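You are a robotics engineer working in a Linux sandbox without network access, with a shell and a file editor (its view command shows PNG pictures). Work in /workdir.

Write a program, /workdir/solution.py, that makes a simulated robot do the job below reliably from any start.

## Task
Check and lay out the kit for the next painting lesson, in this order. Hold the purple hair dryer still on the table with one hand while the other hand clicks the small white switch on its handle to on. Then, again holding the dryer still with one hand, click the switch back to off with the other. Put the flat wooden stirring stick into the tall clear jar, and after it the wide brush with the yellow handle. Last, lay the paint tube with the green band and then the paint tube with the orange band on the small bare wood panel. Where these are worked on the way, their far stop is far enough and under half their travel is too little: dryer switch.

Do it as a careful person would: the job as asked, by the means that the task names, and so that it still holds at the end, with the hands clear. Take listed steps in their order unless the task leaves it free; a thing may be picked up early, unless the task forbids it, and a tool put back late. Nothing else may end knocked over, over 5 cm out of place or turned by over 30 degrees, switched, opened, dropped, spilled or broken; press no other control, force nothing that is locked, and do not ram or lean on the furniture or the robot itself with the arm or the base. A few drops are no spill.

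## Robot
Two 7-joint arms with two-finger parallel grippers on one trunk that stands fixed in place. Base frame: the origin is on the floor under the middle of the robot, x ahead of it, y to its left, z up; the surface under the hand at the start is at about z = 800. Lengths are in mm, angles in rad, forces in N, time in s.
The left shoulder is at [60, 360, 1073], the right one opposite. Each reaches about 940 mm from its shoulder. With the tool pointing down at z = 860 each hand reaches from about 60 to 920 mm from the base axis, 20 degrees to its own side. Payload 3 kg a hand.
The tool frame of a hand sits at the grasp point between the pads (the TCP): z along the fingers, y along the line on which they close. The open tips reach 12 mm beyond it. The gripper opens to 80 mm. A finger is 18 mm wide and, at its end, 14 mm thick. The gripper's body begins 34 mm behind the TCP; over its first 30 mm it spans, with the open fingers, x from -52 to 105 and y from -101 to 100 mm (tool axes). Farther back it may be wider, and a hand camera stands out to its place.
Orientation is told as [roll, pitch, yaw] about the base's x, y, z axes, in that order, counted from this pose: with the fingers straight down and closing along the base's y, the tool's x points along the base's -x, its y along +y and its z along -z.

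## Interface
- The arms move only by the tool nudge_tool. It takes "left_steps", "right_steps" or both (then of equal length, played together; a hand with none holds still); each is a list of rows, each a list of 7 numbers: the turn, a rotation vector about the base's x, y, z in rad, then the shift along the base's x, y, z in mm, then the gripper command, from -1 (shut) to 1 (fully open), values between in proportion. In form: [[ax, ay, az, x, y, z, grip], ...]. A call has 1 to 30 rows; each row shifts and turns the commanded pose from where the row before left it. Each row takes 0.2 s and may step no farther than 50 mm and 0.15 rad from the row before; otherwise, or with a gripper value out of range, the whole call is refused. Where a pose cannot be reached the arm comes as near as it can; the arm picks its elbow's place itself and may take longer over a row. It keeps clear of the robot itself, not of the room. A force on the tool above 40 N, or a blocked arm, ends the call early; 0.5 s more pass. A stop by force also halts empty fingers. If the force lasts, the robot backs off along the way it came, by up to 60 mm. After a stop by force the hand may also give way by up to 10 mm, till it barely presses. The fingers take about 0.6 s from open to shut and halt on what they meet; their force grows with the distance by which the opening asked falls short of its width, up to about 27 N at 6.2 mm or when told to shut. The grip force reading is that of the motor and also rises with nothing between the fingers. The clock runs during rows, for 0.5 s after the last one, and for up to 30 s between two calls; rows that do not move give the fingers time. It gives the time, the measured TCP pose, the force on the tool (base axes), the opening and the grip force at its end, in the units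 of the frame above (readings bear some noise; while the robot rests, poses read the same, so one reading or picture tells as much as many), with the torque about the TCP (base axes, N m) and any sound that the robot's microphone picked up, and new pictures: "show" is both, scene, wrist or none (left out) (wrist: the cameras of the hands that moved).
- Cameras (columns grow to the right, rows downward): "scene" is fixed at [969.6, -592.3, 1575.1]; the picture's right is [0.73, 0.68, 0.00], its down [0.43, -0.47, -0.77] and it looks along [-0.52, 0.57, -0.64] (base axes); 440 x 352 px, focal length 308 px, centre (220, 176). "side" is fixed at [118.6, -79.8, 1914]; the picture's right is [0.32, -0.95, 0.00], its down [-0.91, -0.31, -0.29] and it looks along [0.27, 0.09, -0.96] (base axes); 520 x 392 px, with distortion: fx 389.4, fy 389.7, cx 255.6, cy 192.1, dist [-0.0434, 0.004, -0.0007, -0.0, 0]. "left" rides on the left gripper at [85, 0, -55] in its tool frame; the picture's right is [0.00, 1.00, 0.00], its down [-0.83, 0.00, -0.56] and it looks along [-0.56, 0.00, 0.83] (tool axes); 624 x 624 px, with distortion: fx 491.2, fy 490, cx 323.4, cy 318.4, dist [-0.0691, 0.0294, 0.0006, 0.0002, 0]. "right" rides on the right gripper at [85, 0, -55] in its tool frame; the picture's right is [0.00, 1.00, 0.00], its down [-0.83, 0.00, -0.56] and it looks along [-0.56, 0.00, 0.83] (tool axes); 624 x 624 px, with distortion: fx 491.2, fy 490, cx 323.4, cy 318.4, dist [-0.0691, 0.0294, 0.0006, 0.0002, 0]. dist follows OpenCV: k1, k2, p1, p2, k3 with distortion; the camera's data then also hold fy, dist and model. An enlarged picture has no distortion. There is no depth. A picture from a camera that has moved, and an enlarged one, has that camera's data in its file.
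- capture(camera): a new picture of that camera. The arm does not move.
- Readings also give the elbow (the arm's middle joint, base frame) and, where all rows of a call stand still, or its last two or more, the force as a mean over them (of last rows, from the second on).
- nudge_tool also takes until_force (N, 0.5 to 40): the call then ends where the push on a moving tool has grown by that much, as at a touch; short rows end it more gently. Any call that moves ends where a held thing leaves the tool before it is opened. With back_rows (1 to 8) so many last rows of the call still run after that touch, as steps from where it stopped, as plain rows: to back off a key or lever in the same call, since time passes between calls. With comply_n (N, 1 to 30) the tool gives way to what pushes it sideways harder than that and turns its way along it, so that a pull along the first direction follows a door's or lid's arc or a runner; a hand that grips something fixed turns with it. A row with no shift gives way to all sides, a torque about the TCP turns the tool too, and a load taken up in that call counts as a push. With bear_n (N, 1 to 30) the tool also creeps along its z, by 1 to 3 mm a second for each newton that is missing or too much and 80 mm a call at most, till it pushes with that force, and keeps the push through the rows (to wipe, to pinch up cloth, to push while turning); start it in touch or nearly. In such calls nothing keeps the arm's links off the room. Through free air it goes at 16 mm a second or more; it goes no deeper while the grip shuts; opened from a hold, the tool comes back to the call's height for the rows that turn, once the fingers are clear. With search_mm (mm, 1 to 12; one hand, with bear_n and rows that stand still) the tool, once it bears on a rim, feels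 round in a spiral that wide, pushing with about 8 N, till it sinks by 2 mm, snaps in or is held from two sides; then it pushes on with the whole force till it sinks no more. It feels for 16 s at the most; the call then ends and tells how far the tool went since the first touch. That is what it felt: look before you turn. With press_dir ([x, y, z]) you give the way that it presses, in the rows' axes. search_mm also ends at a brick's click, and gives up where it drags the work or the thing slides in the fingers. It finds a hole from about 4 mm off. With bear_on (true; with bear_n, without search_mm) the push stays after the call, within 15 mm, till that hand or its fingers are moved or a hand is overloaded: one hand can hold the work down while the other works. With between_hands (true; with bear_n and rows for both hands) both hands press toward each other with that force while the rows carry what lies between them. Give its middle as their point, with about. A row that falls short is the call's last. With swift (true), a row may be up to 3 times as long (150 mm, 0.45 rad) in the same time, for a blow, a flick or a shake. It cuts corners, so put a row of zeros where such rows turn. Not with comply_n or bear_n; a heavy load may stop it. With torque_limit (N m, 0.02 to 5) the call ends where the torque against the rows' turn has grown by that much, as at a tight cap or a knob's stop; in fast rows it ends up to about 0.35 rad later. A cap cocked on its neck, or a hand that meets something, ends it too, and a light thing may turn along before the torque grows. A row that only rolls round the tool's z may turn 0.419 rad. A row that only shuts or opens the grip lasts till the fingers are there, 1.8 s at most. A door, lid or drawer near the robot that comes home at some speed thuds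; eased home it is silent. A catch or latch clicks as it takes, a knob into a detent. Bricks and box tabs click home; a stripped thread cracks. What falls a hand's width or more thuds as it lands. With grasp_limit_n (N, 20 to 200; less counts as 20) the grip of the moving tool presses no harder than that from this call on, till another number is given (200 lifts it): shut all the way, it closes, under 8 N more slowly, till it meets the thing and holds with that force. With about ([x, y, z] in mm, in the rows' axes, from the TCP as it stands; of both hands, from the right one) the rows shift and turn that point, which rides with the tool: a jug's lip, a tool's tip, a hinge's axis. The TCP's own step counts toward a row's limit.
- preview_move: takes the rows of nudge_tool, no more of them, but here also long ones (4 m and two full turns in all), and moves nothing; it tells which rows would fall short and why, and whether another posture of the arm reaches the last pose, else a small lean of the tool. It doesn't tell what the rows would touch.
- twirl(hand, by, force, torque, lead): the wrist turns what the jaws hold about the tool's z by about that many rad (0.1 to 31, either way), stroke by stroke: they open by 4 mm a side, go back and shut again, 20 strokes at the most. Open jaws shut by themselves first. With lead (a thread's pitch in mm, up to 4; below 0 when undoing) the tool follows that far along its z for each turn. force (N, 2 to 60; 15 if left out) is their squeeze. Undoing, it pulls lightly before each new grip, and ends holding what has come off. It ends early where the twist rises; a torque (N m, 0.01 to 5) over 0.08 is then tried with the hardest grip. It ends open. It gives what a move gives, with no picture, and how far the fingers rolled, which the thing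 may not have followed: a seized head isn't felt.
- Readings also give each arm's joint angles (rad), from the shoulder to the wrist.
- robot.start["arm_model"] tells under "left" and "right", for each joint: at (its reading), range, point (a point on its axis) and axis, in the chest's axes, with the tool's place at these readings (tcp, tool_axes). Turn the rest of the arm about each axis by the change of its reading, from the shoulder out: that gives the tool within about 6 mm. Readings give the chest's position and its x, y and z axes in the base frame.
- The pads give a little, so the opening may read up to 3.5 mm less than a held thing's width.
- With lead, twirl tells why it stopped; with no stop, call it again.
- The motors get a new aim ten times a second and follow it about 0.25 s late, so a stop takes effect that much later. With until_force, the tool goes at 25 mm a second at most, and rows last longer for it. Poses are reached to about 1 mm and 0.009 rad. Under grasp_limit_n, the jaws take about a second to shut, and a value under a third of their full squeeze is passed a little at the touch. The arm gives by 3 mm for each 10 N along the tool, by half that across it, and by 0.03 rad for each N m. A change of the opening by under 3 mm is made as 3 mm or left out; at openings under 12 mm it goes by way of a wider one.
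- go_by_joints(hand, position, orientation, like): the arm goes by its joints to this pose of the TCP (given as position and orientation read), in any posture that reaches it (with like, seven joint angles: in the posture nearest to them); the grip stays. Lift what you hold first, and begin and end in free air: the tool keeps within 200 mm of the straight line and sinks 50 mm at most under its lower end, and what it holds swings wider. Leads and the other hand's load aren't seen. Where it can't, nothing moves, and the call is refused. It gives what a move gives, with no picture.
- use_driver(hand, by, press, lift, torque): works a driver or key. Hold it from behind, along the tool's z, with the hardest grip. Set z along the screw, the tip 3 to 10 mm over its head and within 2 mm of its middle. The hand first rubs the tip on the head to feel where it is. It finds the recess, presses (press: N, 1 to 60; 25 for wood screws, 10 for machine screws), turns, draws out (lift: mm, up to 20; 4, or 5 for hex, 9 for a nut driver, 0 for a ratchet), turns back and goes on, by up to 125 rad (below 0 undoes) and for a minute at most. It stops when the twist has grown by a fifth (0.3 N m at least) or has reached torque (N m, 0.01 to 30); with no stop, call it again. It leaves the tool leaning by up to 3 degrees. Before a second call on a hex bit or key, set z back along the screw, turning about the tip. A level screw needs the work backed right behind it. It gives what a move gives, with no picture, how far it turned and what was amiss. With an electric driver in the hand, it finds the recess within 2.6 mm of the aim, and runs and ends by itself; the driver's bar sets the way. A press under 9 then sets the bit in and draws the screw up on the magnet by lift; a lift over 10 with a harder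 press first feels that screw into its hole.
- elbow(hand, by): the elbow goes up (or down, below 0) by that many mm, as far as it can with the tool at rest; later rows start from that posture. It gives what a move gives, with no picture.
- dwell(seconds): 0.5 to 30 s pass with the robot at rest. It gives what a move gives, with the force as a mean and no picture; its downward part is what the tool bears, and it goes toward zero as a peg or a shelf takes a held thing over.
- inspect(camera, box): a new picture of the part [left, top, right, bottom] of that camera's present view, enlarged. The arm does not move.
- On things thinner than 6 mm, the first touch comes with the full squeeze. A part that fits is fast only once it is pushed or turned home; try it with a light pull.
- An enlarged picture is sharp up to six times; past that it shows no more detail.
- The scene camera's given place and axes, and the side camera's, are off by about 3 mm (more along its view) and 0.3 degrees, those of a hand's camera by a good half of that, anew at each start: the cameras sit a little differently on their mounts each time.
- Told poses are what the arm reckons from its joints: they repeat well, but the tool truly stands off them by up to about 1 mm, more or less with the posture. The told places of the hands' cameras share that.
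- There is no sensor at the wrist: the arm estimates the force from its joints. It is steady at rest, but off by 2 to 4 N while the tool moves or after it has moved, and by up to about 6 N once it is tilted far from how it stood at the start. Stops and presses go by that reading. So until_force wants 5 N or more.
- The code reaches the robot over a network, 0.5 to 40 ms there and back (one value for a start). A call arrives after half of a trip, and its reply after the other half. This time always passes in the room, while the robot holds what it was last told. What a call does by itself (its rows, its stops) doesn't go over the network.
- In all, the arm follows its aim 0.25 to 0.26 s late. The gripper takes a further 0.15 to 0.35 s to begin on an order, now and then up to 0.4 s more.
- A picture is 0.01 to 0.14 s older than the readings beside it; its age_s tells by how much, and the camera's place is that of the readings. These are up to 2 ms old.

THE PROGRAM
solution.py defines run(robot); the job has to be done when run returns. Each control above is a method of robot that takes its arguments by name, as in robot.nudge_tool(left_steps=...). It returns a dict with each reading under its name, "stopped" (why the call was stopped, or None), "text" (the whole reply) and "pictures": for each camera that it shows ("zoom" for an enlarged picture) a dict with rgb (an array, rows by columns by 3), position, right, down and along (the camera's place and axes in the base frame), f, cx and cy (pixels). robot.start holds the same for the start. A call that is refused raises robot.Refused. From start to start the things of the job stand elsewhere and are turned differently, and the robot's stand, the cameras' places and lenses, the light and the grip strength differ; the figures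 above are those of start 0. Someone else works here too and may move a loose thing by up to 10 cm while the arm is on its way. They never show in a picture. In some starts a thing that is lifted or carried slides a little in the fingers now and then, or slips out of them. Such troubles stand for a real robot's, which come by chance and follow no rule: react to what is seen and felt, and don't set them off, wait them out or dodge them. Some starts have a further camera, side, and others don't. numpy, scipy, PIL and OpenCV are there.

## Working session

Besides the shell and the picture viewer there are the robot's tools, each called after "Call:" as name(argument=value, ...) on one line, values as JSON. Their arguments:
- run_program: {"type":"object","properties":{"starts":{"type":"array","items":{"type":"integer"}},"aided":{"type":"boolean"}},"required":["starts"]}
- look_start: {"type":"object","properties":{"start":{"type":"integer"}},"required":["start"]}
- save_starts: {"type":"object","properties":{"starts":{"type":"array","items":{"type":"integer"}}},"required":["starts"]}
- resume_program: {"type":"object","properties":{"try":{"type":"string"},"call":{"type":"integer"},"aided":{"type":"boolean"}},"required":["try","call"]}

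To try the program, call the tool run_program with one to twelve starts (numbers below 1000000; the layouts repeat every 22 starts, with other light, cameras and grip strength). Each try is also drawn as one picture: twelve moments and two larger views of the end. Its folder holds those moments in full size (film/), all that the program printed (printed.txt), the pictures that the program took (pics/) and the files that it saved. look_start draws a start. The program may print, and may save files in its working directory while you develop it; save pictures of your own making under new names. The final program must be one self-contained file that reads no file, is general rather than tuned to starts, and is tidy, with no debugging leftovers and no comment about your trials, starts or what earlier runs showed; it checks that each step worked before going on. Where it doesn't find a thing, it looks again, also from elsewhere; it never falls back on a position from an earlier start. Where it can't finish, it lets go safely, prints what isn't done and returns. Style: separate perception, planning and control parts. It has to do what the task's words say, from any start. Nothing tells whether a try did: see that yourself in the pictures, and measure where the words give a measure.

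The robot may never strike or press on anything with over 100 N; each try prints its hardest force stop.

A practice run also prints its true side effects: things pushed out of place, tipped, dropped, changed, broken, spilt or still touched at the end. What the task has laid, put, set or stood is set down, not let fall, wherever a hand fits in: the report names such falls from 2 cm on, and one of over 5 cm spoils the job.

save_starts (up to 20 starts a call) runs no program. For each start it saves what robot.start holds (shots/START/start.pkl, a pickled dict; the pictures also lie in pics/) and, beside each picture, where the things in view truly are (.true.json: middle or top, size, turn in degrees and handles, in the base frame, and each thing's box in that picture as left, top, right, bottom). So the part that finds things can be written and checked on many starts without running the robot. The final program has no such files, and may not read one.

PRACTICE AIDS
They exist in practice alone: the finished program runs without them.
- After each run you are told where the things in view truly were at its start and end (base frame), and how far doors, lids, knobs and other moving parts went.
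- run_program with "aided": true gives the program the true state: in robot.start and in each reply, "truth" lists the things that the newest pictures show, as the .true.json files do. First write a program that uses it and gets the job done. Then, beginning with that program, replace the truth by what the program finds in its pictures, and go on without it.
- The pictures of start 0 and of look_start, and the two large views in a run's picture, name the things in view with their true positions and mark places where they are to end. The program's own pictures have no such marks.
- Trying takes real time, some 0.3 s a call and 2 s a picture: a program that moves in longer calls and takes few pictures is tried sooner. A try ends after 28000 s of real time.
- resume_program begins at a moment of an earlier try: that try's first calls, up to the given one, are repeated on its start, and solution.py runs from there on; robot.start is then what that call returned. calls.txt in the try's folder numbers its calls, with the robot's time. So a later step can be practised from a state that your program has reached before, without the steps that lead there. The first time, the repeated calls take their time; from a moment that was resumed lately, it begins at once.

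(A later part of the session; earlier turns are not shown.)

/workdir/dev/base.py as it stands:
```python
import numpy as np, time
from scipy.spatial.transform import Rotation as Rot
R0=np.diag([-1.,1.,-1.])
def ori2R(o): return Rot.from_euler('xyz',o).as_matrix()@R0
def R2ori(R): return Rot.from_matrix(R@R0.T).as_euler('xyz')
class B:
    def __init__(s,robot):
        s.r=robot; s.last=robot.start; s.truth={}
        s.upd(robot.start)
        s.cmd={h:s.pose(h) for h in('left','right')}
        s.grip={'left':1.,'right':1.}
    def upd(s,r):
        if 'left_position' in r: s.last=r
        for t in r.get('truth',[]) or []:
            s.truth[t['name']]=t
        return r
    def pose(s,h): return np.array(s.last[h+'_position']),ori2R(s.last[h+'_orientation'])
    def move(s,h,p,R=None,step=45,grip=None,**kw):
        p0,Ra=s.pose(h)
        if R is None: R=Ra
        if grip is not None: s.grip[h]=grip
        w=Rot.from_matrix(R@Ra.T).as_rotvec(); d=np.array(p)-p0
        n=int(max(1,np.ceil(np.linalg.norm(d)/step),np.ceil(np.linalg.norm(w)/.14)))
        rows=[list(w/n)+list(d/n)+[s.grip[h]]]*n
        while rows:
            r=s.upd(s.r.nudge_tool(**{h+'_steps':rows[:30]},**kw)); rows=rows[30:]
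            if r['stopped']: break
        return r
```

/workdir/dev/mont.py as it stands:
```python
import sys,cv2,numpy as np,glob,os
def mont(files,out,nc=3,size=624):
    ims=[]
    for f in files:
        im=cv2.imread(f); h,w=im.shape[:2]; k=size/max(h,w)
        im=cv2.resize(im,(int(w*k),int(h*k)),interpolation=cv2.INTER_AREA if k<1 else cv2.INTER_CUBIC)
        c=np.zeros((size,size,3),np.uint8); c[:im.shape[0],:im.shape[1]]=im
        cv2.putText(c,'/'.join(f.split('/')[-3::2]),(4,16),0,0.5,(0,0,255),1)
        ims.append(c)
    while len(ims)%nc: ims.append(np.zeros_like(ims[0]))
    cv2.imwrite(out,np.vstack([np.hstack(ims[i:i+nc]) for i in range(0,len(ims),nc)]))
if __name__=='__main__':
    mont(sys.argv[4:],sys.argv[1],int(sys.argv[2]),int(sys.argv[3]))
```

View /workdir/dev/m.png

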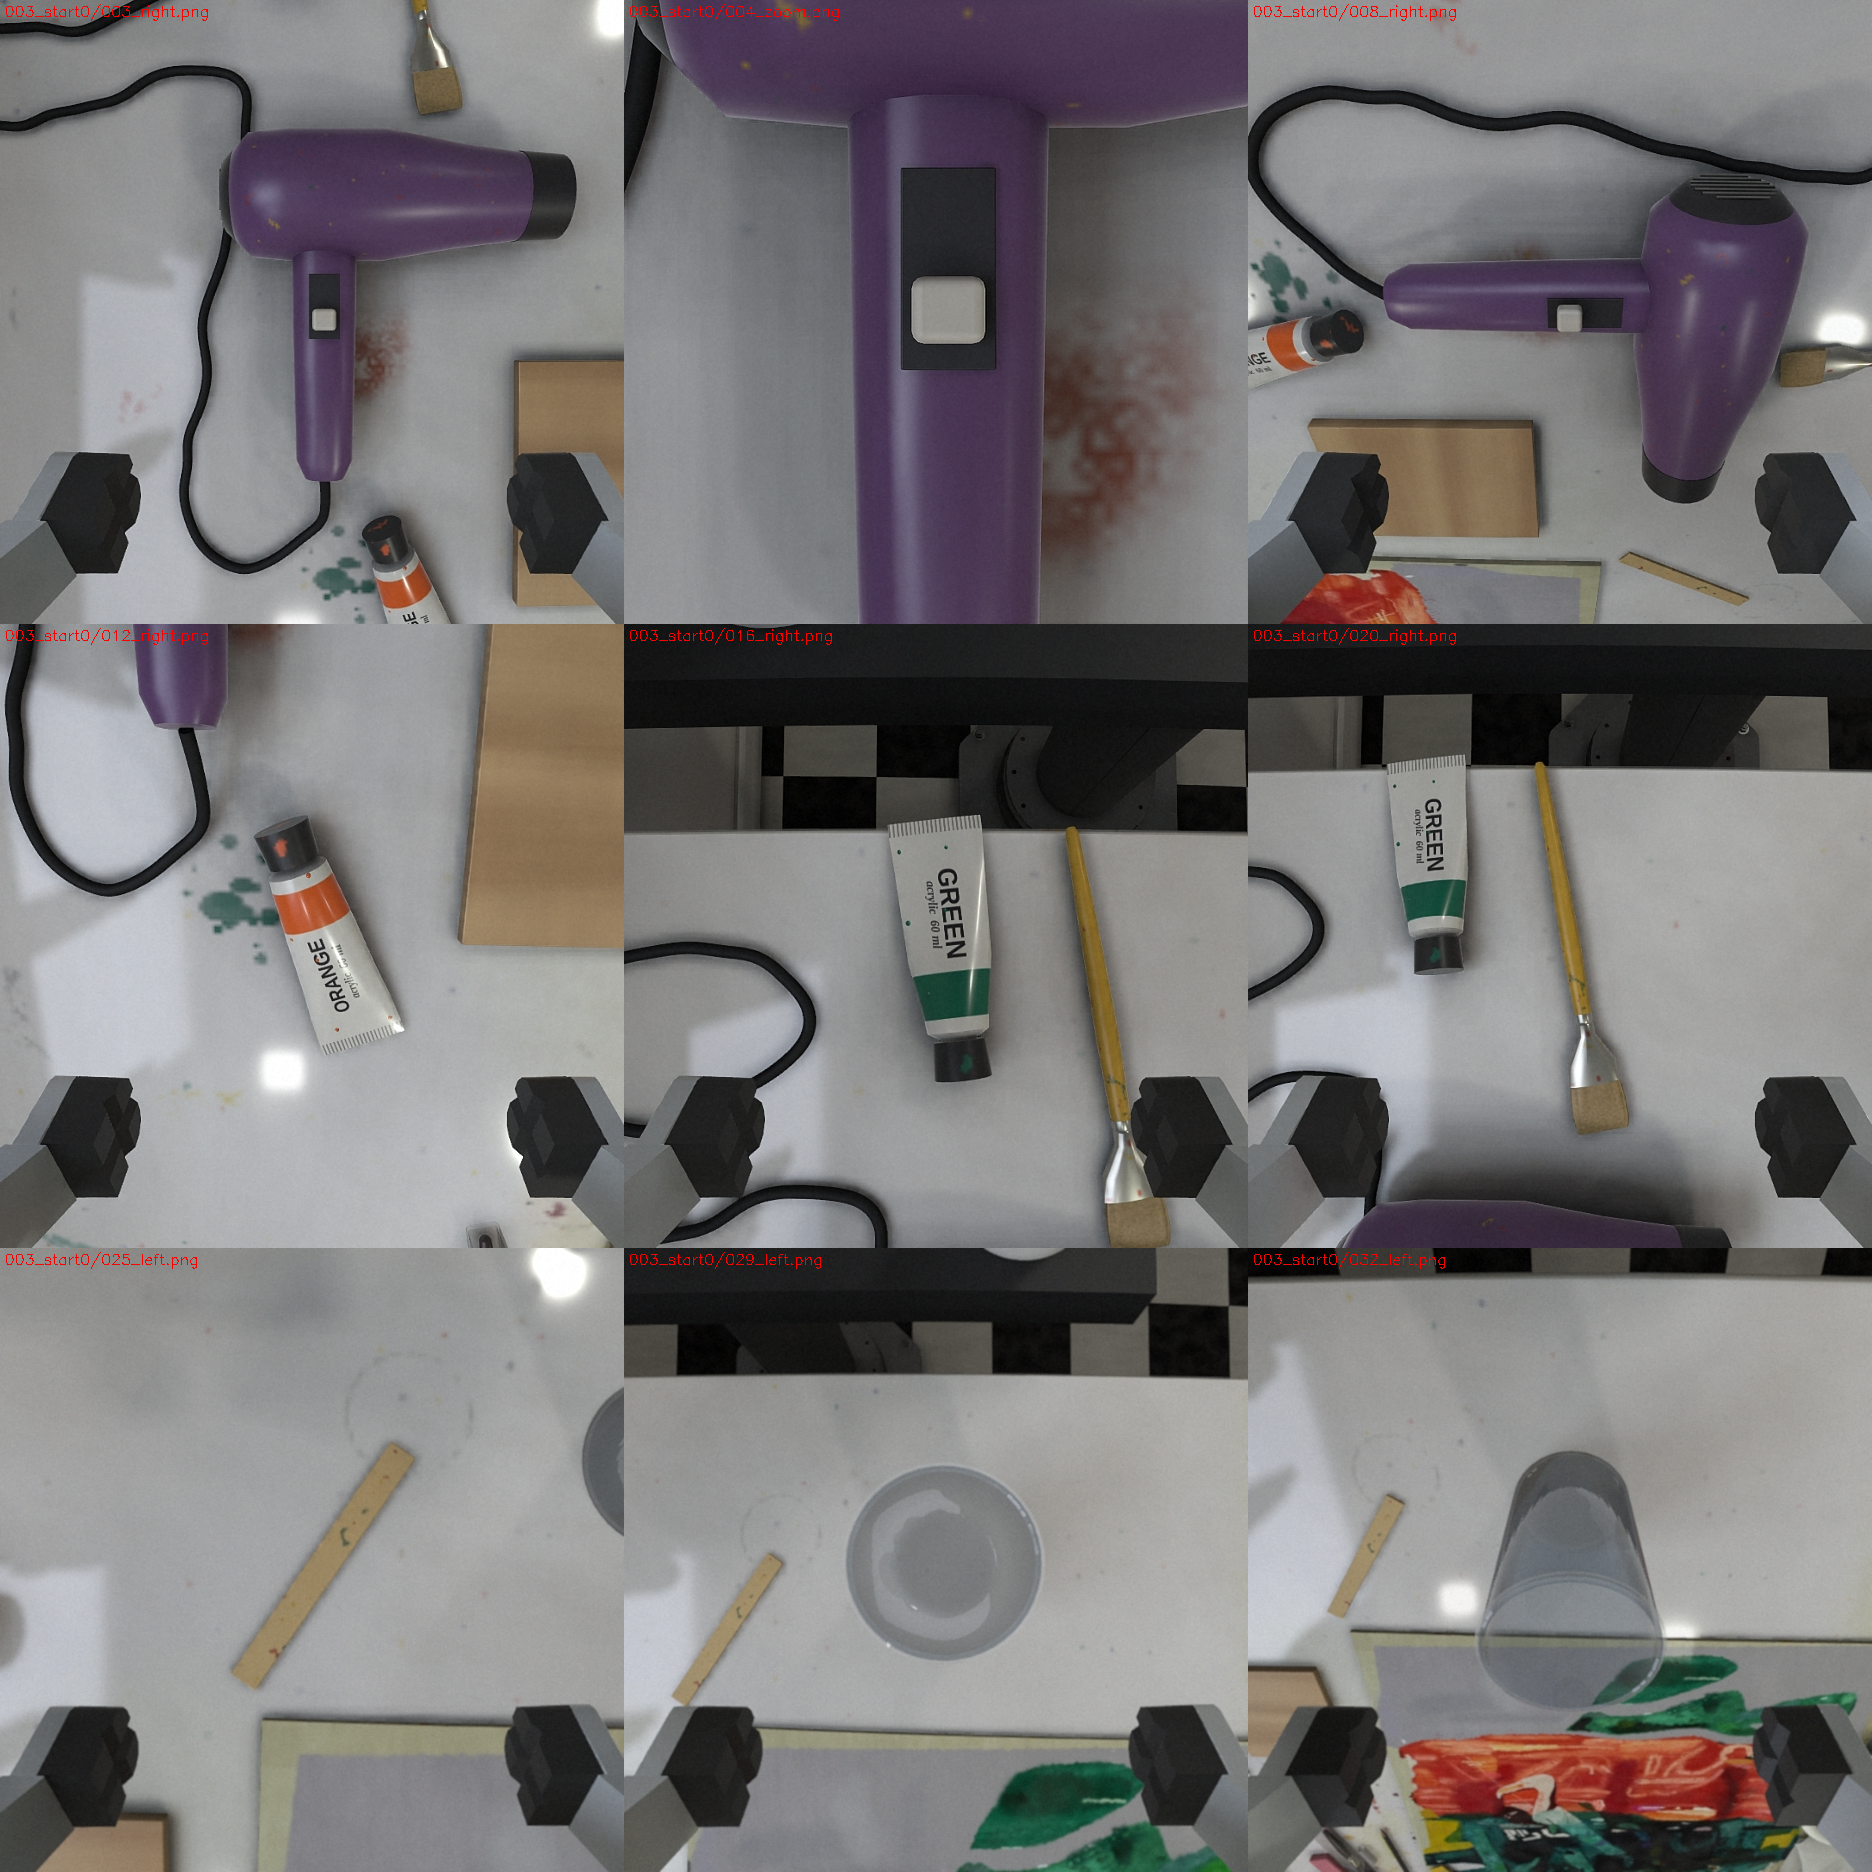

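```bash
cd /workdir; cat >> dev/base.py <<'E'
    def both(s,tl,tr,**kw):
        out={}; n=1
        for h,(p,R) in (('left',tl),('right',tr)):
            p0,Ra=s.pose(h); w=Rot.from_matrix(R@Ra.T).as_rotvec(); d=np.array(p)-p0
            n=int(max(n,np.ceil(np.linalg.norm(d)/step_),np.ceil(np.linalg.norm(w)/.14))); out[h]=(w,d)
        return s.upd(s.r.nudge_tool(**{h+'_steps':[list(w/n)+list(d/n)+[s.grip[h]]]*n for h,(w,d) in out.items()},**kw))
step_=45
def RR(yaw=0,pitch=0,roll=0): return Rot.from_euler('xyz',[roll,pitch,yaw]).as_matrix()@R0
E
cat dev/base.py > solution.py; cat >> solution.py <<'E'
import pickle
def run(robot):
    b=B(robot); out=[]
    t=time.time()
    r=b.both(([590,260,1250],RR()),([590,-220,1250],RR()),show='wrist'); out.append(r)
    r=b.both(([390,280,1245],RR(0,.45)),([390,-200,1245],RR(0,.45)),show='wrist'); out.append(r)
    r=b.both(([330,260,1245],RR(0,0)),([330,-220,1245],RR(0,0)),show='both'); out.append(r)
    pickle.dump(dict(start=robot.start,views=out,truth=b.truth),open('survey.pkl','wb'))
    print(time.time()-t)
E
```

```text
(no output)
```

Call:
run_program(starts=[0,1,2,3,4,5,6,7,8,9,10,11], aided=true)

```text
start 0: the program ran to its end; ended at 7 s after 3 calls; force stops 0; side effects: none; picture: runs/004_start0/film.png
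truly, at the start (base frame, mm): hair dryer middle [590.0, -194.0, 835.0], turned 90.0 degrees; dryer switch middle [599.0, -232.0, 855.0], slid to 0.0 (shut 0.0, open 13.0); stirring stick middle [490.0, 97.0, 801.0], turned 146.0 degrees; clear water jar middle [434.0, 282.0, 885.0], turned 23.0 degrees; yellow gesso brush middle [369.0, -176.0, 805.0], turned 10.0 degrees; green paint tube middle [324.0, -250.0, 809.0], turned 7.0 degrees; bare wood panel middle [700.0, -50.0, 804.0], turned 90.0 degrees; orange paint tube middle [777.0, -177.0, 810.0], turned -159.0 degrees
truly, at the end (base frame, mm): hair dryer middle [590.0, -194.0, 835.0], turned 90.0 degrees; dryer switch middle [599.0, -232.0, 855.0], slid to 0.0 (shut 0.0, open 13.0); stirring stick middle [490.0, 97.0, 801.0], turned 146.0 degrees; clear water jar middle [434.0, 282.0, 885.0], turned 23.0 degrees; yellow gesso brush middle [369.0, -176.0, 805.0], turned 10.0 degrees; green paint tube middle [324.0, -250.0, 809.0], turned 7.0 degrees; bare wood panel middle [700.0, -50.0, 804.0], turned 90.0 degrees; orange paint tube middle [777.0, -177.0, 810.0], turned -159.0 degrees
truly, parts that move: dryer switch slides from 0 (shut) to 13 (open) mm: 0 at the start, 0 to 0 on the way, 0 at the end
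10.692673206329346

start 1: the program ran to its end; ended at 6 s after 3 calls; force stops 0; side effects: none; picture: runs/004_start1/film.png
truly, at the start (base frame, mm): hair dryer middle [540.0, -144.0, 835.0], turned 90.0 degrees; dryer switch middle [549.0, -182.0, 855.0], slid to 0.0 (shut 0.0, open 13.0); stirring stick middle [334.0, 75.0, 801.0], turned -81.0 degrees; clear water jar middle [378.0, 251.0, 885.0], turned 18.0 degrees; yellow gesso brush middle [251.0, 124.0, 805.0], turned -90.0 degrees; green paint tube middle [291.0, -160.0, 809.0], turned -24.0 degrees; bare wood panel middle [650.0, 0.0, 804.0], turned 90.0 degrees; orange paint tube middle [767.0, -171.0, 810.0], turned 140.0 degrees; hair dryer cord middle [415.0, -366.0, 807.0]
truly, at the end (base frame, mm): hair dryer middle [540.0, -144.0, 835.0], turned 90.0 degrees; dryer switch middle [549.0, -182.0, 855.0], slid to 0.0 (shut 0.0, open 13.0); stirring stick middle [334.0, 75.0, 801.0], turned -81.0 degrees; clear water jar middle [378.0, 251.0, 885.0], turned 18.0 degrees; yellow gesso brush middle [251.0, 124.0, 805.0], turned -90.0 degrees; green paint tube middle [291.0, -160.0, 809.0], turned -24.0 degrees; bare wood panel middle [650.0, 0.0, 804.0], turned 90.0 degrees; orange paint tube middle [767.0, -171.0, 810.0], turned 140.0 degrees
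truly, parts that move: dryer switch slides from 0 (shut) to 13 (open) mm: 0 at the start, 0 to 0 on the way, 0 at the end
10.014411449432373

start 2: the program ran to its end; ended at 6 s after 3 calls; force stops 0; side effects: none; picture: runs/004_start2/film.png
truly, at the start (base frame, mm): hair dryer middle [590.0, -94.0, 835.0], turned 90.0 degrees; dryer switch middle [599.0, -132.0, 855.0], slid to 0.0 (shut 0.0, open 13.0); stirring stick middle [462.0, 64.0, 801.0], turned 139.0 degrees; clear water jar middle [411.0, 221.0, 885.0], turned -176.0 degrees; yellow gesso brush middle [341.0, 337.0, 805.0], turned 157.0 degrees; green paint tube middle [409.0, -116.0, 809.0], turned -83.0 degrees; bare wood panel middle [700.0, 50.0, 804.0], turned 90.0 degrees; orange paint tube middle [771.0, -241.0, 810.0], turned 135.0 degrees
truly, at the end (base frame, mm): hair dryer middle [590.0, -94.0, 835.0], turned 90.0 degrees; dryer switch middle [599.0, -132.0, 855.0], slid to 0.0 (shut 0.0, open 13.0); stirring stick middle [462.0, 64.0, 801.0], turned 139.0 degrees; clear water jar middle [411.0, 221.0, 885.0], turned -176.0 degrees; yellow gesso brush middle [341.0, 337.0, 805.0], turned 157.0 degrees; green paint tube middle [409.0, -116.0, 809.0], turned -83.0 degrees; bare wood panel middle [700.0, 50.0, 804.0], turned 90.0 degrees; orange paint tube middle [771.0, -241.0, 810.0], turned 135.0 degrees; hair dryer plug middle [320.0, -548.0, 930.0], turned -180.0 degrees
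truly, parts that move: dryer switch slides from 0 (shut) to 13 (open) mm: 0 at the start, 0 to 0 on the way, 0 at the end
11.022406816482544

start 3: the program ran to its end; ended at 5 s after 3 calls; force stops 0; side effects: none; picture: runs/004_start3/film.png
truly, at the start (base frame, mm): hair dryer middle [640.0, -144.0, 835.0], turned 90.0 degrees; dryer switch middle [649.0, -182.0, 855.0], slid to 0.0 (shut 0.0, open 13.0); stirring stick middle [363.0, 167.0, 801.0], turned -59.0 degrees; clear water jar middle [522.0, 282.0, 885.0], turned -107.0 degrees; yellow gesso brush middle [487.0, -85.0, 805.0], turned -92.0 degrees; green paint tube middle [373.0, 2.0, 809.0], turned 56.0 degrees; bare wood panel middle [858.0, 13.0, 804.0], turned 83.0 degrees; orange paint tube middle [813.0, -254.0, 810.0], turned -137.0 degrees
truly, at the end (base frame, mm): hair dryer middle [640.0, -144.0, 835.0], turned 90.0 degrees; dryer switch middle [649.0, -182.0, 855.0], slid to 0.0 (shut 0.0, open 13.0); stirring stick middle [363.0, 167.0, 801.0], turned -59.0 degrees; clear water jar middle [522.0, 282.0, 885.0], turned -107.0 degrees; yellow gesso brush middle [487.0, -85.0, 805.0], turned -92.0 degrees; green paint tube middle [373.0, 2.0, 809.0], turned 56.0 degrees; bare wood panel middle [858.0, 13.0, 804.0], turned 83.0 degrees; orange paint tube middle [813.0, -254.0, 810.0], turned -137.0 degrees
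truly, parts that move: dryer switch slides from 0 (shut) to 13 (open) mm: 0 at the start, 0 to 0 on the way, 0 at the end
9.484259605407715

start 4: the program ran to its end; ended at 5 s after 3 calls; force stops 0; side effects: none; picture: runs/004_start4/film.png
truly, at the start (base frame, mm): hair dryer middle [540.0, -194.0, 835.0], turned 90.0 degrees; dryer switch middle [549.0, -232.0, 855.0], slid to 0.0 (shut 0.0, open 13.0); stirring stick middle [382.0, -8.0, 801.0], turned -31.0 degrees; clear water jar middle [331.0, 247.0, 885.0], turned 146.0 degrees; yellow gesso brush middle [270.0, 20.0, 805.0], turned 90.0 degrees; green paint tube middle [275.0, -133.0, 809.0], turned -180.0 degrees; bare wood panel middle [780.0, -140.0, 804.0], turned -72.0 degrees; orange paint tube middle [827.0, -323.0, 810.0], turned -2.0 degrees
truly, at the end (base frame, mm): hair dryer middle [540.0, -194.0, 835.0], turned 90.0 degrees; dryer switch middle [549.0, -232.0, 855.0], slid to 0.0 (shut 0.0, open 13.0); stirring stick middle [382.0, -8.0, 801.0], turned -31.0 degrees; clear water jar middle [331.0, 247.0, 885.0], turned 146.0 degrees; yellow gesso brush middle [270.0, 20.0, 805.0], turned 90.0 degrees; green paint tube middle [275.0, -133.0, 809.0], turned -180.0 degrees; bare wood panel middle [780.0, -140.0, 804.0], turned -72.0 degrees; orange paint tube middle [827.0, -323.0, 810.0], turned -2.0 degrees
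truly, parts that move: dryer switch slides from 0 (shut) to 13 (open) mm: 0 at the start, 0 to 0 on the way, 0 at the end
9.079061508178711

start 5: the program ran to its end; ended at 7 s after 3 calls; force stops 0; side effects: none; picture: runs/004_start5/film.png
truly, at the start (base frame, mm): hair dryer middle [540.0, -194.0, 835.0], turned 90.0 degrees; dryer switch middle [549.0, -232.0, 855.0], slid to 0.0 (shut 0.0, open 13.0); stirring stick middle [478.0, -48.0, 801.0], turned -170.0 degrees; clear water jar middle [352.0, 53.0, 885.0], turned 100.0 degrees; yellow gesso brush middle [296.0, 236.0, 805.0], turned -8.0 degrees; green paint tube middle [369.0, -117.0, 809.0], turned -2.0 degrees; bare wood panel middle [650.0, -50.0, 804.0], turned 90.0 degrees; orange paint tube middle [862.0, -279.0, 810.0], turned 55.0 degrees
truly, at the end (base frame, mm): hair dryer middle [540.0, -194.0, 835.0], turned 90.0 degrees; dryer switch middle [549.0, -232.0, 855.0], slid to 0.0 (shut 0.0, open 13.0); stirring stick middle [478.0, -48.0, 801.0], turned -170.0 degrees; clear water jar middle [352.0, 53.0, 885.0], turned 100.0 degrees; yellow gesso brush middle [296.0, 236.0, 805.0], turned -8.0 degrees; green paint tube middle [369.0, -117.0, 809.0], turned -2.0 degrees; bare wood panel middle [650.0, -50.0, 804.0], turned 90.0 degrees; orange paint tube middle [862.0, -279.0, 810.0], turned 55.0 degrees
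truly, parts that move: dryer switch slides from 0 (shut) to 13 (open) mm: 0 at the start, 0 to 0 on the way, 0 at the end
10.060991764068604

start 6: the program ran to its end; ended at 5 s after 3 calls; force stops 0; side effects: none; picture: runs/004_start6/film.png
truly, at the start (base frame, mm): hair dryer middle [540.0, -194.0, 835.0], turned 90.0 degrees; dryer switch middle [549.0, -232.0, 855.0], slid to 0.0 (shut 0.0, open 13.0); stirring stick middle [410.0, 49.0, 801.0], turned -9.0 degrees; clear water jar middle [298.0, 188.0, 885.0], turned -96.0 degrees; yellow gesso brush middle [270.0, 20.0, 805.0], turned 90.0 degrees; green paint tube middle [448.0, -40.0, 809.0], turned 178.0 degrees; bare wood panel middle [777.0, -89.0, 804.0], turned -112.0 degrees; orange paint tube middle [722.0, -285.0, 813.0], turned 39.0 degrees; hair dryer cord middle [415.0, -416.0, 807.0]
truly, at the end (base frame, mm): hair dryer middle [540.0, -194.0, 835.0], turned 90.0 degrees; dryer switch middle [549.0, -232.0, 855.0], slid to 0.0 (shut 0.0, open 13.0); stirring stick middle [410.0, 49.0, 801.0], turned -9.0 degrees; clear water jar middle [298.0, 188.0, 885.0], turned -96.0 degrees; yellow gesso brush middle [270.0, 20.0, 805.0], turned 90.0 degrees; green paint tube middle [448.0, -40.0, 809.0], turned 178.0 degrees; bare wood panel middle [777.0, -89.0, 804.0], turned -112.0 degrees; orange paint tube middle [722.0, -285.0, 813.0], turned 39.0 degrees
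truly, parts that move: dryer switch slides from 0 (shut) to 13 (open) mm: 0 at the start, 0 to 0 on the way, 0 at the end
9.224818706512451

start 7: the program ran to its end; ended at 6 s after 3 calls; force stops 0; side effects: none; picture: runs/004_start7/film.png
truly, at the start (base frame, mm): hair dryer middle [590.0, -144.0, 835.0], turned 90.0 degrees; dryer switch middle [599.0, -182.0, 855.0], slid to 0.0 (shut 0.0, open 13.0); stirring stick middle [381.0, 3.0, 801.0], turned 140.0 degrees; clear water jar middle [425.0, 207.0, 885.0], turned 156.0 degrees; yellow gesso brush middle [311.0, 230.0, 805.0], turned 79.0 degrees; green paint tube middle [396.0, -161.0, 809.0], turned 175.0 degrees; bare wood panel middle [700.0, 0.0, 804.0], turned 90.0 degrees; orange paint tube middle [780.0, -313.0, 810.0], turned -56.0 degrees; hair dryer cord middle [465.0, -366.0, 807.0]
truly, at the end (base frame, mm): hair dryer middle [590.0, -144.0, 835.0], turned 90.0 degrees; dryer switch middle [599.0, -182.0, 855.0], slid to 0.0 (shut 0.0, open 13.0); stirring stick middle [381.0, 3.0, 801.0], turned 140.0 degrees; clear water jar middle [425.0, 207.0, 885.0], turned 156.0 degrees; yellow gesso brush middle [311.0, 230.0, 805.0], turned 79.0 degrees; green paint tube middle [396.0, -161.0, 809.0], turned 175.0 degrees; bare wood panel middle [700.0, 0.0, 804.0], turned 90.0 degrees; orange paint tube middle [780.0, -313.0, 810.0], turned -56.0 degrees
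truly, parts that move: dryer switch slides from 0 (shut) to 13 (open) mm: 0 at the start, 0 to 0 on the way, 0 at the end
10.139496803283691

start 8: the program ran to its end; ended at 6 s after 3 calls; force stops 0; side effects: none; picture: runs/004_start8/film.png
truly, at the start (base frame, mm): hair dryer middle [590.0, -194.0, 835.0], turned 90.0 degrees; dryer switch middle [599.0, -232.0, 855.0], slid to 0.0 (shut 0.0, open 13.0); stirring stick middle [456.0, -92.0, 801.0], turned -73.0 degrees; clear water jar middle [517.0, 292.0, 885.0], turned -93.0 degrees; yellow gesso brush middle [380.0, -22.0, 805.0], turned 76.0 degrees; green paint tube middle [366.0, -223.0, 809.0], turned 101.0 degrees; bare wood panel middle [700.0, -50.0, 804.0], turned 90.0 degrees; orange paint tube middle [869.0, -106.0, 810.0], turned -26.0 degrees; hair dryer cord middle [465.0, -416.0, 807.0]
truly, at the end (base frame, mm): hair dryer middle [590.0, -194.0, 835.0], turned 90.0 degrees; dryer switch middle [599.0, -232.0, 855.0], slid to 0.0 (shut 0.0, open 13.0); stirring stick middle [456.0, -92.0, 801.0], turned -73.0 degrees; clear water jar middle [517.0, 292.0, 885.0], turned -93.0 degrees; yellow gesso brush middle [380.0, -22.0, 805.0], turned 76.0 degrees; green paint tube middle [366.0, -223.0, 809.0], turned 101.0 degrees; bare wood panel middle [700.0, -50.0, 804.0], turned 90.0 degrees; orange paint tube middle [869.0, -106.0, 810.0], turned -26.0 degrees
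truly, parts that move: dryer switch slides from 0 (shut) to 13 (open) mm: 0 at the start, 0 to 0 on the way, 0 at the end
10.310847520828247

start 9: the program ran to its end; ended at 5 s after 3 calls; force stops 0; side effects: none; picture: runs/004_start9/film.png
truly, at the start (base frame, mm): hair dryer middle [540.0, -194.0, 835.0], turned 90.0 degrees; dryer switch middle [549.0, -232.0, 855.0], slid to 0.0 (shut 0.0, open 13.0); stirring stick middle [468.0, -82.0, 801.0], turned -141.0 degrees; clear water jar middle [307.0, 288.0, 885.0], turned -125.0 degrees; yellow gesso brush middle [308.0, -12.0, 805.0], turned 92.0 degrees; green paint tube middle [262.0, -223.0, 809.0], turned -66.0 degrees; bare wood panel middle [734.0, -44.0, 804.0], turned 89.0 degrees; orange paint tube middle [876.0, -297.0, 810.0], turned 100.0 degrees
truly, at the end (base frame, mm): hair dryer middle [540.0, -194.0, 835.0], turned 90.0 degrees; dryer switch middle [549.0, -232.0, 855.0], slid to 0.0 (shut 0.0, open 13.0); stirring stick middle [468.0, -82.0, 801.0], turned -141.0 degrees; clear water jar middle [307.0, 288.0, 885.0], turned -125.0 degrees; yellow gesso brush middle [308.0, -12.0, 805.0], turned 92.0 degrees; green paint tube middle [262.0, -223.0, 809.0], turned -66.0 degrees; bare wood panel middle [734.0, -44.0, 804.0], turned 89.0 degrees; orange paint tube middle [876.0, -297.0, 810.0], turned 100.0 degrees
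truly, parts that move: dryer switch slides from 0 (shut) to 13 (open) mm: 0 at the start, 0 to 0 on the way, 0 at the end
10.773866415023804

start 10: the program ran to its end; ended at 5 s after 3 calls; force stops 0; side effects: none; picture: runs/004_start10/film.png
truly, at the start (base frame, mm): hair dryer middle [640.0, -94.0, 835.0], turned 90.0 degrees; dryer switch middle [649.0, -132.0, 855.0], slid to 0.0 (shut 0.0, open 13.0); stirring stick middle [482.0, 32.0, 801.0], turned -19.0 degrees; clear water jar middle [544.0, 235.0, 885.0], turned -19.0 degrees; yellow gesso brush middle [417.0, 311.0, 805.0], turned -106.0 degrees; green paint tube middle [431.0, -93.0, 809.0], turned 114.0 degrees; bare wood panel middle [750.0, 50.0, 804.0], turned 90.0 degrees; orange paint tube middle [843.0, -210.0, 810.0], turned 55.0 degrees
truly, at the end (base frame, mm): hair dryer middle [640.0, -94.0, 835.0], turned 90.0 degrees; dryer switch middle [649.0, -132.0, 855.0], slid to 0.0 (shut 0.0, open 13.0); stirring stick middle [482.0, 32.0, 801.0], turned -19.0 degrees; clear water jar middle [544.0, 235.0, 885.0], turned -19.0 degrees; yellow gesso brush middle [417.0, 311.0, 805.0], turned -106.0 degrees; green paint tube middle [431.0, -93.0, 809.0], turned 114.0 degrees; bare wood panel middle [750.0, 50.0, 804.0], turned 90.0 degrees; orange paint tube middle [843.0, -210.0, 810.0], turned 55.0 degrees
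truly, parts that move: dryer switch slides from 0 (shut) to 13 (open) mm: 0 at the start, 0 to 0 on the way, 0 at the end
9.40096640586853

start 11: the program ran to its end; ended at 4 s after 3 calls; force stops 0; side effects: none; picture: runs/004_start11/film.png
truly, at the start (base frame, mm): hair dryer middle [590.0, -144.0, 835.0], turned 90.0 degrees; dryer switch middle [599.0, -182.0, 855.0], slid to 0.0 (shut 0.0, open 13.0); stirring stick middle [328.0, 14.0, 801.0], turned 101.0 degrees; clear water jar middle [375.0, 286.0, 885.0], turned -98.0 degrees; yellow gesso brush middle [414.0, 148.0, 805.0], turned 2.0 degrees; green paint tube middle [348.0, -168.0, 809.0], turned -45.0 degrees; bare wood panel middle [700.0, 0.0, 804.0], turned 90.0 degrees; orange paint tube middle [766.0, -237.0, 811.0], turned -98.0 degrees; hair dryer cord middle [465.0, -366.0, 807.0]
truly, at the end (base frame, mm): hair dryer middle [590.0, -144.0, 835.0], turned 90.0 degrees; dryer switch middle [599.0, -182.0, 855.0], slid to 0.0 (shut 0.0, open 13.0); stirring stick middle [328.0, 14.0, 801.0], turned 101.0 degrees; clear water jar middle [375.0, 286.0, 885.0], turned -98.0 degrees; yellow gesso brush middle [414.0, 148.0, 805.0], turned 2.0 degrees; green paint tube middle [348.0, -168.0, 809.0], turned -45.0 degrees; bare wood panel middle [700.0, 0.0, 804.0], turned 90.0 degrees; orange paint tube middle [766.0, -237.0, 811.0], turned -98.0 degrees
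truly, parts that move: dryer switch slides from 0 (shut) to 13 (open) mm: 0 at the start, 0 to 0 on the way, 0 at the end
8.777799844741821
```

```bash
cd /workdir; ls runs runs/004*; df -h /workdir
```

```text
runs:
003_start0
004_start0
004_start1
004_start10
004_start11
004_start2
004_start3
004_start4
004_start5
004_start6
004_start7
004_start8
004_start9

runs/004_start0:
calls.txt
film
film.png
pics
printed.txt
solution.py
survey.pkl

runs/004_start1:
calls.txt
film
film.png
pics
printed.txt
solution.py
survey.pkl

runs/004_start10:
calls.txt
film
film.png
pics
printed.txt
solution.py
survey.pkl

runs/004_start11:
calls.txt
film
film.png
pics
printed.txt
solution.py
survey.pkl

runs/004_start2:
calls.txt
film
film.png
pics
printed.txt
solution.py
survey.pkl

runs/004_start3:
calls.txt
film
film.png
pics
printed.txt
solution.py
survey.pkl

runs/004_start4:
calls.txt
film
film.png
pics
printed.txt
solution.py
survey.pkl

runs/004_start5:
calls.txt
film
film.png
pics
printed.txt
solution.py
survey.pkl

runs/004_start6:
calls.txt
film
film.png
pics
printed.txt
solution.py
survey.pkl

runs/004_start7:
calls.txt
film
film.png
pics
printed.txt
solution.py
survey.pkl

runs/004_start8:
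calls.txt
film
film.png
pics
printed.txt
solution.py
survey.pkl

runs/004_start9:
calls.txt
film
film.png
pics
printed.txt
solution.py
survey.pkl
Filesystem      Size  Used Avail Use% Mounted on
/dev/vda        252G  1.8G   80G   3% /
```

```bash
cd /workdir; cat dev/base.py > solution.py; cat >> solution.py <<'E'
import pickle
def run(robot):
    b=B(robot); out=[]; log=[]
    # left camera looks at right hand
    def camlook(h,c,along,down,dist):
        along=np.array(along,float); along/=np.linalg.norm(along); down=np.array(down,float); down-=along*(down@along); down/=np.linalg.norm(down)
        right=np.cross(down,along)
        Rc=np.stack([right,down,along],1); C=np.array([[0,1,0],[-.829,0,-.559],[-.559,0,.829]]).T
        R=Rc@C.T; return np.array(c)-along*dist-R@np.array([85,0,-55.]),R
    c=[480,-120,1050]
    p,R=camlook('left',[480,-120,1090],[0,-1,0],[0,0,1],360)
    p,R=camlook('left',[480,-120,1090],[0,-1,0],[0,0,-1],360) if False else (p,R)
    # use tool pointing down-ish with camera looking to -y
    p,R=camlook('left',[480,-120,1085],[0,-1,0],[0,0,1],380)
    print(p,R2ori(R))
    b.move('right',c,RR())
    r=b.move('left',p,R,show='wrist'); out.append(r); print(r['text'])
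    out.append(robot.inspect(camera='left',box=[212,212,412,412]))
    r=b.move('right',c,RR(1.5708)); out.append(robot.capture(camera='left'))
    out.append(robot.inspect(camera='left',box=[212,212,412,412]))
    b.grip['right']=-1; r=robot.nudge_tool(right_steps=[[0,0,0,0,0,0,-1]]); print(r['text'])
    out.append(robot.inspect(camera='left',box=[242,282,382,422]))
    out.append(robot.capture(camera='right'))
    r=robot.nudge_tool(right_steps=[[0,0,0,0,0,0,-.6]]); print(r['right_gripper_width'],r['time_s'])
    out.append(robot.inspect(camera='left',box=[242,282,382,422]))
    out.append(robot.capture(camera='right'))
    out.append(robot.inspect(camera='scene',box=[60,0,380,256]))
    pickle.dump(dict(start=robot.start,views=out,truth=b.truth),open('survey.pkl','wb'))
    b.grip['right']=1
    b.move('left',[400,400,1250],RR())
    # sweeps
    rng=np.random.default_rng(0)
    for h,sg in (('right',-1),('left',1)):
      for i in range(12):
        p=[rng.uniform(250,750),sg*rng.uniform(0,400),rng.uniform(1120,1250)]
        R=RR(rng.uniform(-2,2)+0.5*-sg*-1,rng.uniform(-.7,.7),rng.uniform(-.2,.2))
        l0=b.last; r=b.move(h,p,R); log.append((h,l0,p,R,r))
        print(h,np.round(p),r[h+'_position'],r[h+'_joint angles'],r['time_s'],r['stopped'])
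      r=b.upd(robot.go_by_joints(hand=h,position=[400,sg*400,1250],orientation=[0,0,0],like=[0,-.5,0,2,0,1.6,0])); print(r['text'])
    pickle.dump(dict(start=robot.start,log=log),open('sweep.pkl','wb'))
E
```

```text
(no output)
```

Call:
run_program(starts=[10])

```text
start 10: the program ran to its end; ended at 101 s after 40 calls; force stops 0; side effects: none; picture: runs/005_start10/film.png
truly, at the start (base frame, mm): hair dryer middle [640.0, -94.0, 835.0], turned 90.0 degrees; dryer switch middle [649.0, -132.0, 855.0], slid to 0.0 (shut 0.0, open 13.0); stirring stick middle [482.0, 32.0, 801.0], turned -19.0 degrees; clear water jar middle [544.0, 235.0, 885.0], turned -19.0 degrees; yellow gesso brush middle [417.0, 311.0, 805.0], turned -106.0 degrees; green paint tube middle [431.0, -93.0, 809.0], turned 114.0 degrees; bare wood panel middle [750.0, 50.0, 804.0], turned 90.0 degrees; orange paint tube middle [843.0, -210.0, 810.0], turned 55.0 degrees
truly, at the end (base frame, mm): hair dryer middle [640.0, -94.0, 835.0], turned 90.0 degrees; dryer switch middle [649.0, -132.0, 855.0], slid to 0.0 (shut 0.0, open 13.0); stirring stick middle [482.0, 32.0, 801.0], turned -19.0 degrees; clear water jar middle [544.0, 235.0, 885.0], turned -19.0 degrees; yellow gesso brush middle [417.0, 311.0, 805.0], turned -106.0 degrees; green paint tube middle [431.0, -93.0, 809.0], turned 114.0 degrees; bare wood panel middle [750.0, 50.0, 804.0], turned 90.0 degrees; orange paint tube middle [843.0, -210.0, 810.0], turned 55.0 degrees; hair dryer plug middle [370.0, -548.0, 930.0], turned -180.0 degrees
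truly, parts that move: dryer switch slides from 0 (shut) to 13 (open) mm: 0 at the start, 0 to 0 on the way, 0 at the end
, 0.056, 1.578, -0.187]
left_elbow: [-64.9, 319.9, 1372.0]
right_position: [400.2, -399.8, 1249.6]
right_orientation: [0.002, 0.002, 0.002]
right_ft_force: [0.1, 1.6, 1.3]
right_moment: [-0.3, 0.3, -0.15]
right_gripper_width: 79.5
right_grip_force: 0.2
right_joint angles: [-0.204, -0.661, 0.059, 2.227, 0.037, 1.578, -0.159]
right_elbow: [-65.0, -329.0, 1373.1]
chest position: [-0.1, 0.1, 1073.1]
chest axes: [[1.0, 0.0, 0.0001], [0.0, 1.0, 0.0], [-0.0001, 0.0, 1.0]]
left [ 470.  382. 1185.] [470.6, 381.7, 1185.0] [-0.305, -0.354, 0.281, 2.11, -0.073, 1.567, 0.145] 65.4 None
left [ 724.  184. 1219.] [723.9, 184.0, 1218.0] [0.12, 0.74, 0.407, 0.593, -0.33, 1.95, 0.819] 68.0 None
left [ 457.  294. 1212.] [457.4, 293.1, 1213.2] [1.531, 1.293, -2.122, 1.833, 0.52, 2.112, 1.491] 73.4 None
left [ 714.  387. 1122.] [714.0, 386.6, 1122.2] [0.684, 0.826, -1.405, 1.482, 1.391, 1.904, 1.258] 76.5 None
left [ 324.  389. 1236.] [324.2, 390.3, 1236.2] [1.71, 1.391, -2.616, 2.395, 0.653, 1.939, 0.775] 79.8 None
left [ 651.  369. 1155.] [651.4, 369.7, 1153.8] [1.22, 0.887, -1.702, 1.651, 0.693, 1.574, 0.168] 82.1 None
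left [ 270.  293. 1200.] [269.7, 293.8, 1199.7] [2.419, 1.216, -2.51, 2.414, 0.264, 1.962, -1.773] 85.6 None
left [ 629.  205. 1241.] [629.2, 203.7, 1241.3] [0.932, 0.859, -1.354, 0.798, 0.452, 2.244, -1.332] 88.2 None
left [ 422.  172. 1246.] [422.7, 172.5, 1246.1] [2.025, 1.463, -2.377, 2.182, 0.925, 1.768, 0.339] 91.8 None
left [ 694.   90. 1136.] [693.6, 89.8, 1136.3] [1.066, 1.031, -1.487, 1.004, 0.997, 1.899, -0.335] 94.1 None
left [ 655.  224. 1157.] [655.1, 225.0, 1157.7] [0.838, 0.967, -1.463, 0.974, 0.937, 2.258, -0.059] 95.6 None
left [ 730.  148. 1192.] [729.8, 147.9, 1191.9] [0.672, 0.927, -1.297, 0.827, 1.4, 2.054, 0.934] 97.4 None
time_s: 100.7
left_position: [399.9, 400.4, 1249.8]
left_orientation: [0.0, 0.002, -0.003]
left_ft_force: [1.4, -0.9, 1.2]
left_moment: [0.19, 0.1, 0.07]
left_gripper_width: 80.0
left_grip_force: 0.1
left_joint angles: [-0.208, -0.663, 0.059, 2.229, 0.037, 1.576, -0.162]
left_elbow: [-66.0, 329.1, 1373.1]
right_position: [399.9, -399.8, 1249.8]
right_orientation: [0.002, 0.003, 0.002]
right_ft_force: [0.2, 0.5, 1.4]
right_moment: [-0.11, 0.07, -0.07]
right_gripper_width: 79.5
right_grip_force: 0.2
right_joint angles: [-0.204, -0.661, 0.058, 2.227, 0.037, 1.578, -0.159]
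right_elbow: [-65.9, -328.9, 1373.0]
chest position: [-0.1, -0.0, 1073.1]
chest axes: [[1.0, 0.0001, 0.0001], [-0.0001, 1.0, 0.0], [-0.0001, 0.0, 1.0]]
```

```bash
cd /workdir; R=runs/005_start10; grep "^right \[\|^left \[" $R/printed.txt | head -12; head -30 $R/printed.txt | grep -v "^left_\|chest" ; ls $R/pics/*.png; python3 dev/mont.py dev/m.png 3 624 $(ls $R/pics/*.png | tail -n +5)
```

```text
right [ 568. -108. 1125.] [569.0, -107.7, 1126.1] [0.56, -0.178, -0.089, 2.285, -0.136, 0.578, -3.255] 18.5 None
right [ 553. -292. 1191.] [551.6, -290.8, 1191.1] [0.103, -0.173, 0.199, 1.984, -0.44, 1.433, -0.901] 22.6 None
right [ 679.  -13. 1215.] [678.8, -12.3, 1214.1] [0.487, 0.284, -0.075, 1.449, 0.468, 1.119, 2.073] 27.9 None
right [ 400. -169. 1124.] [399.5, -169.0, 1123.6] [2.412, 1.18, -2.285, 2.532, 1.009, 1.501, 1.719] 31.3 None
right [ 558. -153. 1250.] [430.6, -167.5, 1148.7] [1.864, 1.726, -2.321, 2.372, 1.307, 2.023, 2.072] 32.9 None
right [ 594. -156. 1138.] [593.8, -156.9, 1137.7] [1.656, 0.909, -1.763, 1.766, 0.798, 1.585, -0.574] 37.8 None
right [ 493. -356. 1241.] [492.0, -355.4, 1240.7] [1.508, 0.983, -2.197, 1.887, 0.754, 1.981, 0.361] 40.5 None
right [ 547. -135. 1171.] [546.5, -134.5, 1170.6] [2.016, 0.773, -2.023, 2.072, 1.061, 1.44, -1.328] 44.3 None
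right [ 292. -333. 1222.] [292.0, -333.9, 1221.7] [1.71, 1.14, -2.588, 2.33, 0.658, 2.388, 0.552] 48.6 None
right [ 418.  -60. 1179.] [418.1, -60.9, 1179.6] [2.304, 1.443, -2.201, 2.306, 1.168, 1.532, -0.773] 52.5 None
right [ 452.  -79. 1132.] [451.6, -79.0, 1132.1] [2.178, 1.422, -2.094, 2.269, 1.182, 1.574, -0.01] 54.3 None
right [ 350. -377. 1167.] [349.3, -377.4, 1166.9] [1.829, 1.447, -2.548, 2.618, 0.873, 1.81, 1.143] 57.6 None
[ 480.    166.89 1124.72] [ 0.         -0.97752331 -1.57079633]
time_s: 5.1
right_position: [479.6, -120.7, 1050.0]
right_orientation: [0.0, 0.0, 0.0]
right_ft_force: [0.2, 0.1, 0.1]
right_moment: [-0.35, 0.11, -0.04]
right_gripper_width: 80.0
right_grip_force: 0.1
right_joint angles: [0.278, -0.173, 0.234, 2.318, 0.047, 0.991, 0.483]
right_elbow: [79.1, -335.1, 1398.0]
left joints allow a turn about the tool's z of: [1.745, -4.014]
time_s: 9.9
runs/005_start10/pics/000_left.png
runs/005_start10/pics/000_right.png
runs/005_start10/pics/000_scene.png
runs/005_start10/pics/000_side.png
runs/005_start10/pics/002_left.png
runs/005_start10/pics/004_zoom.png
runs/005_start10/pics/006_left.png
runs/005_start10/pics/007_zoom.png
runs/005_start10/pics/009_zoom.png
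runs/005_start10/pics/010_right.png
runs/005_start10/pics/013_zoom.png
runs/005_start10/pics/014_right.png
runs/005_start10/pics/015_zoom.png
```

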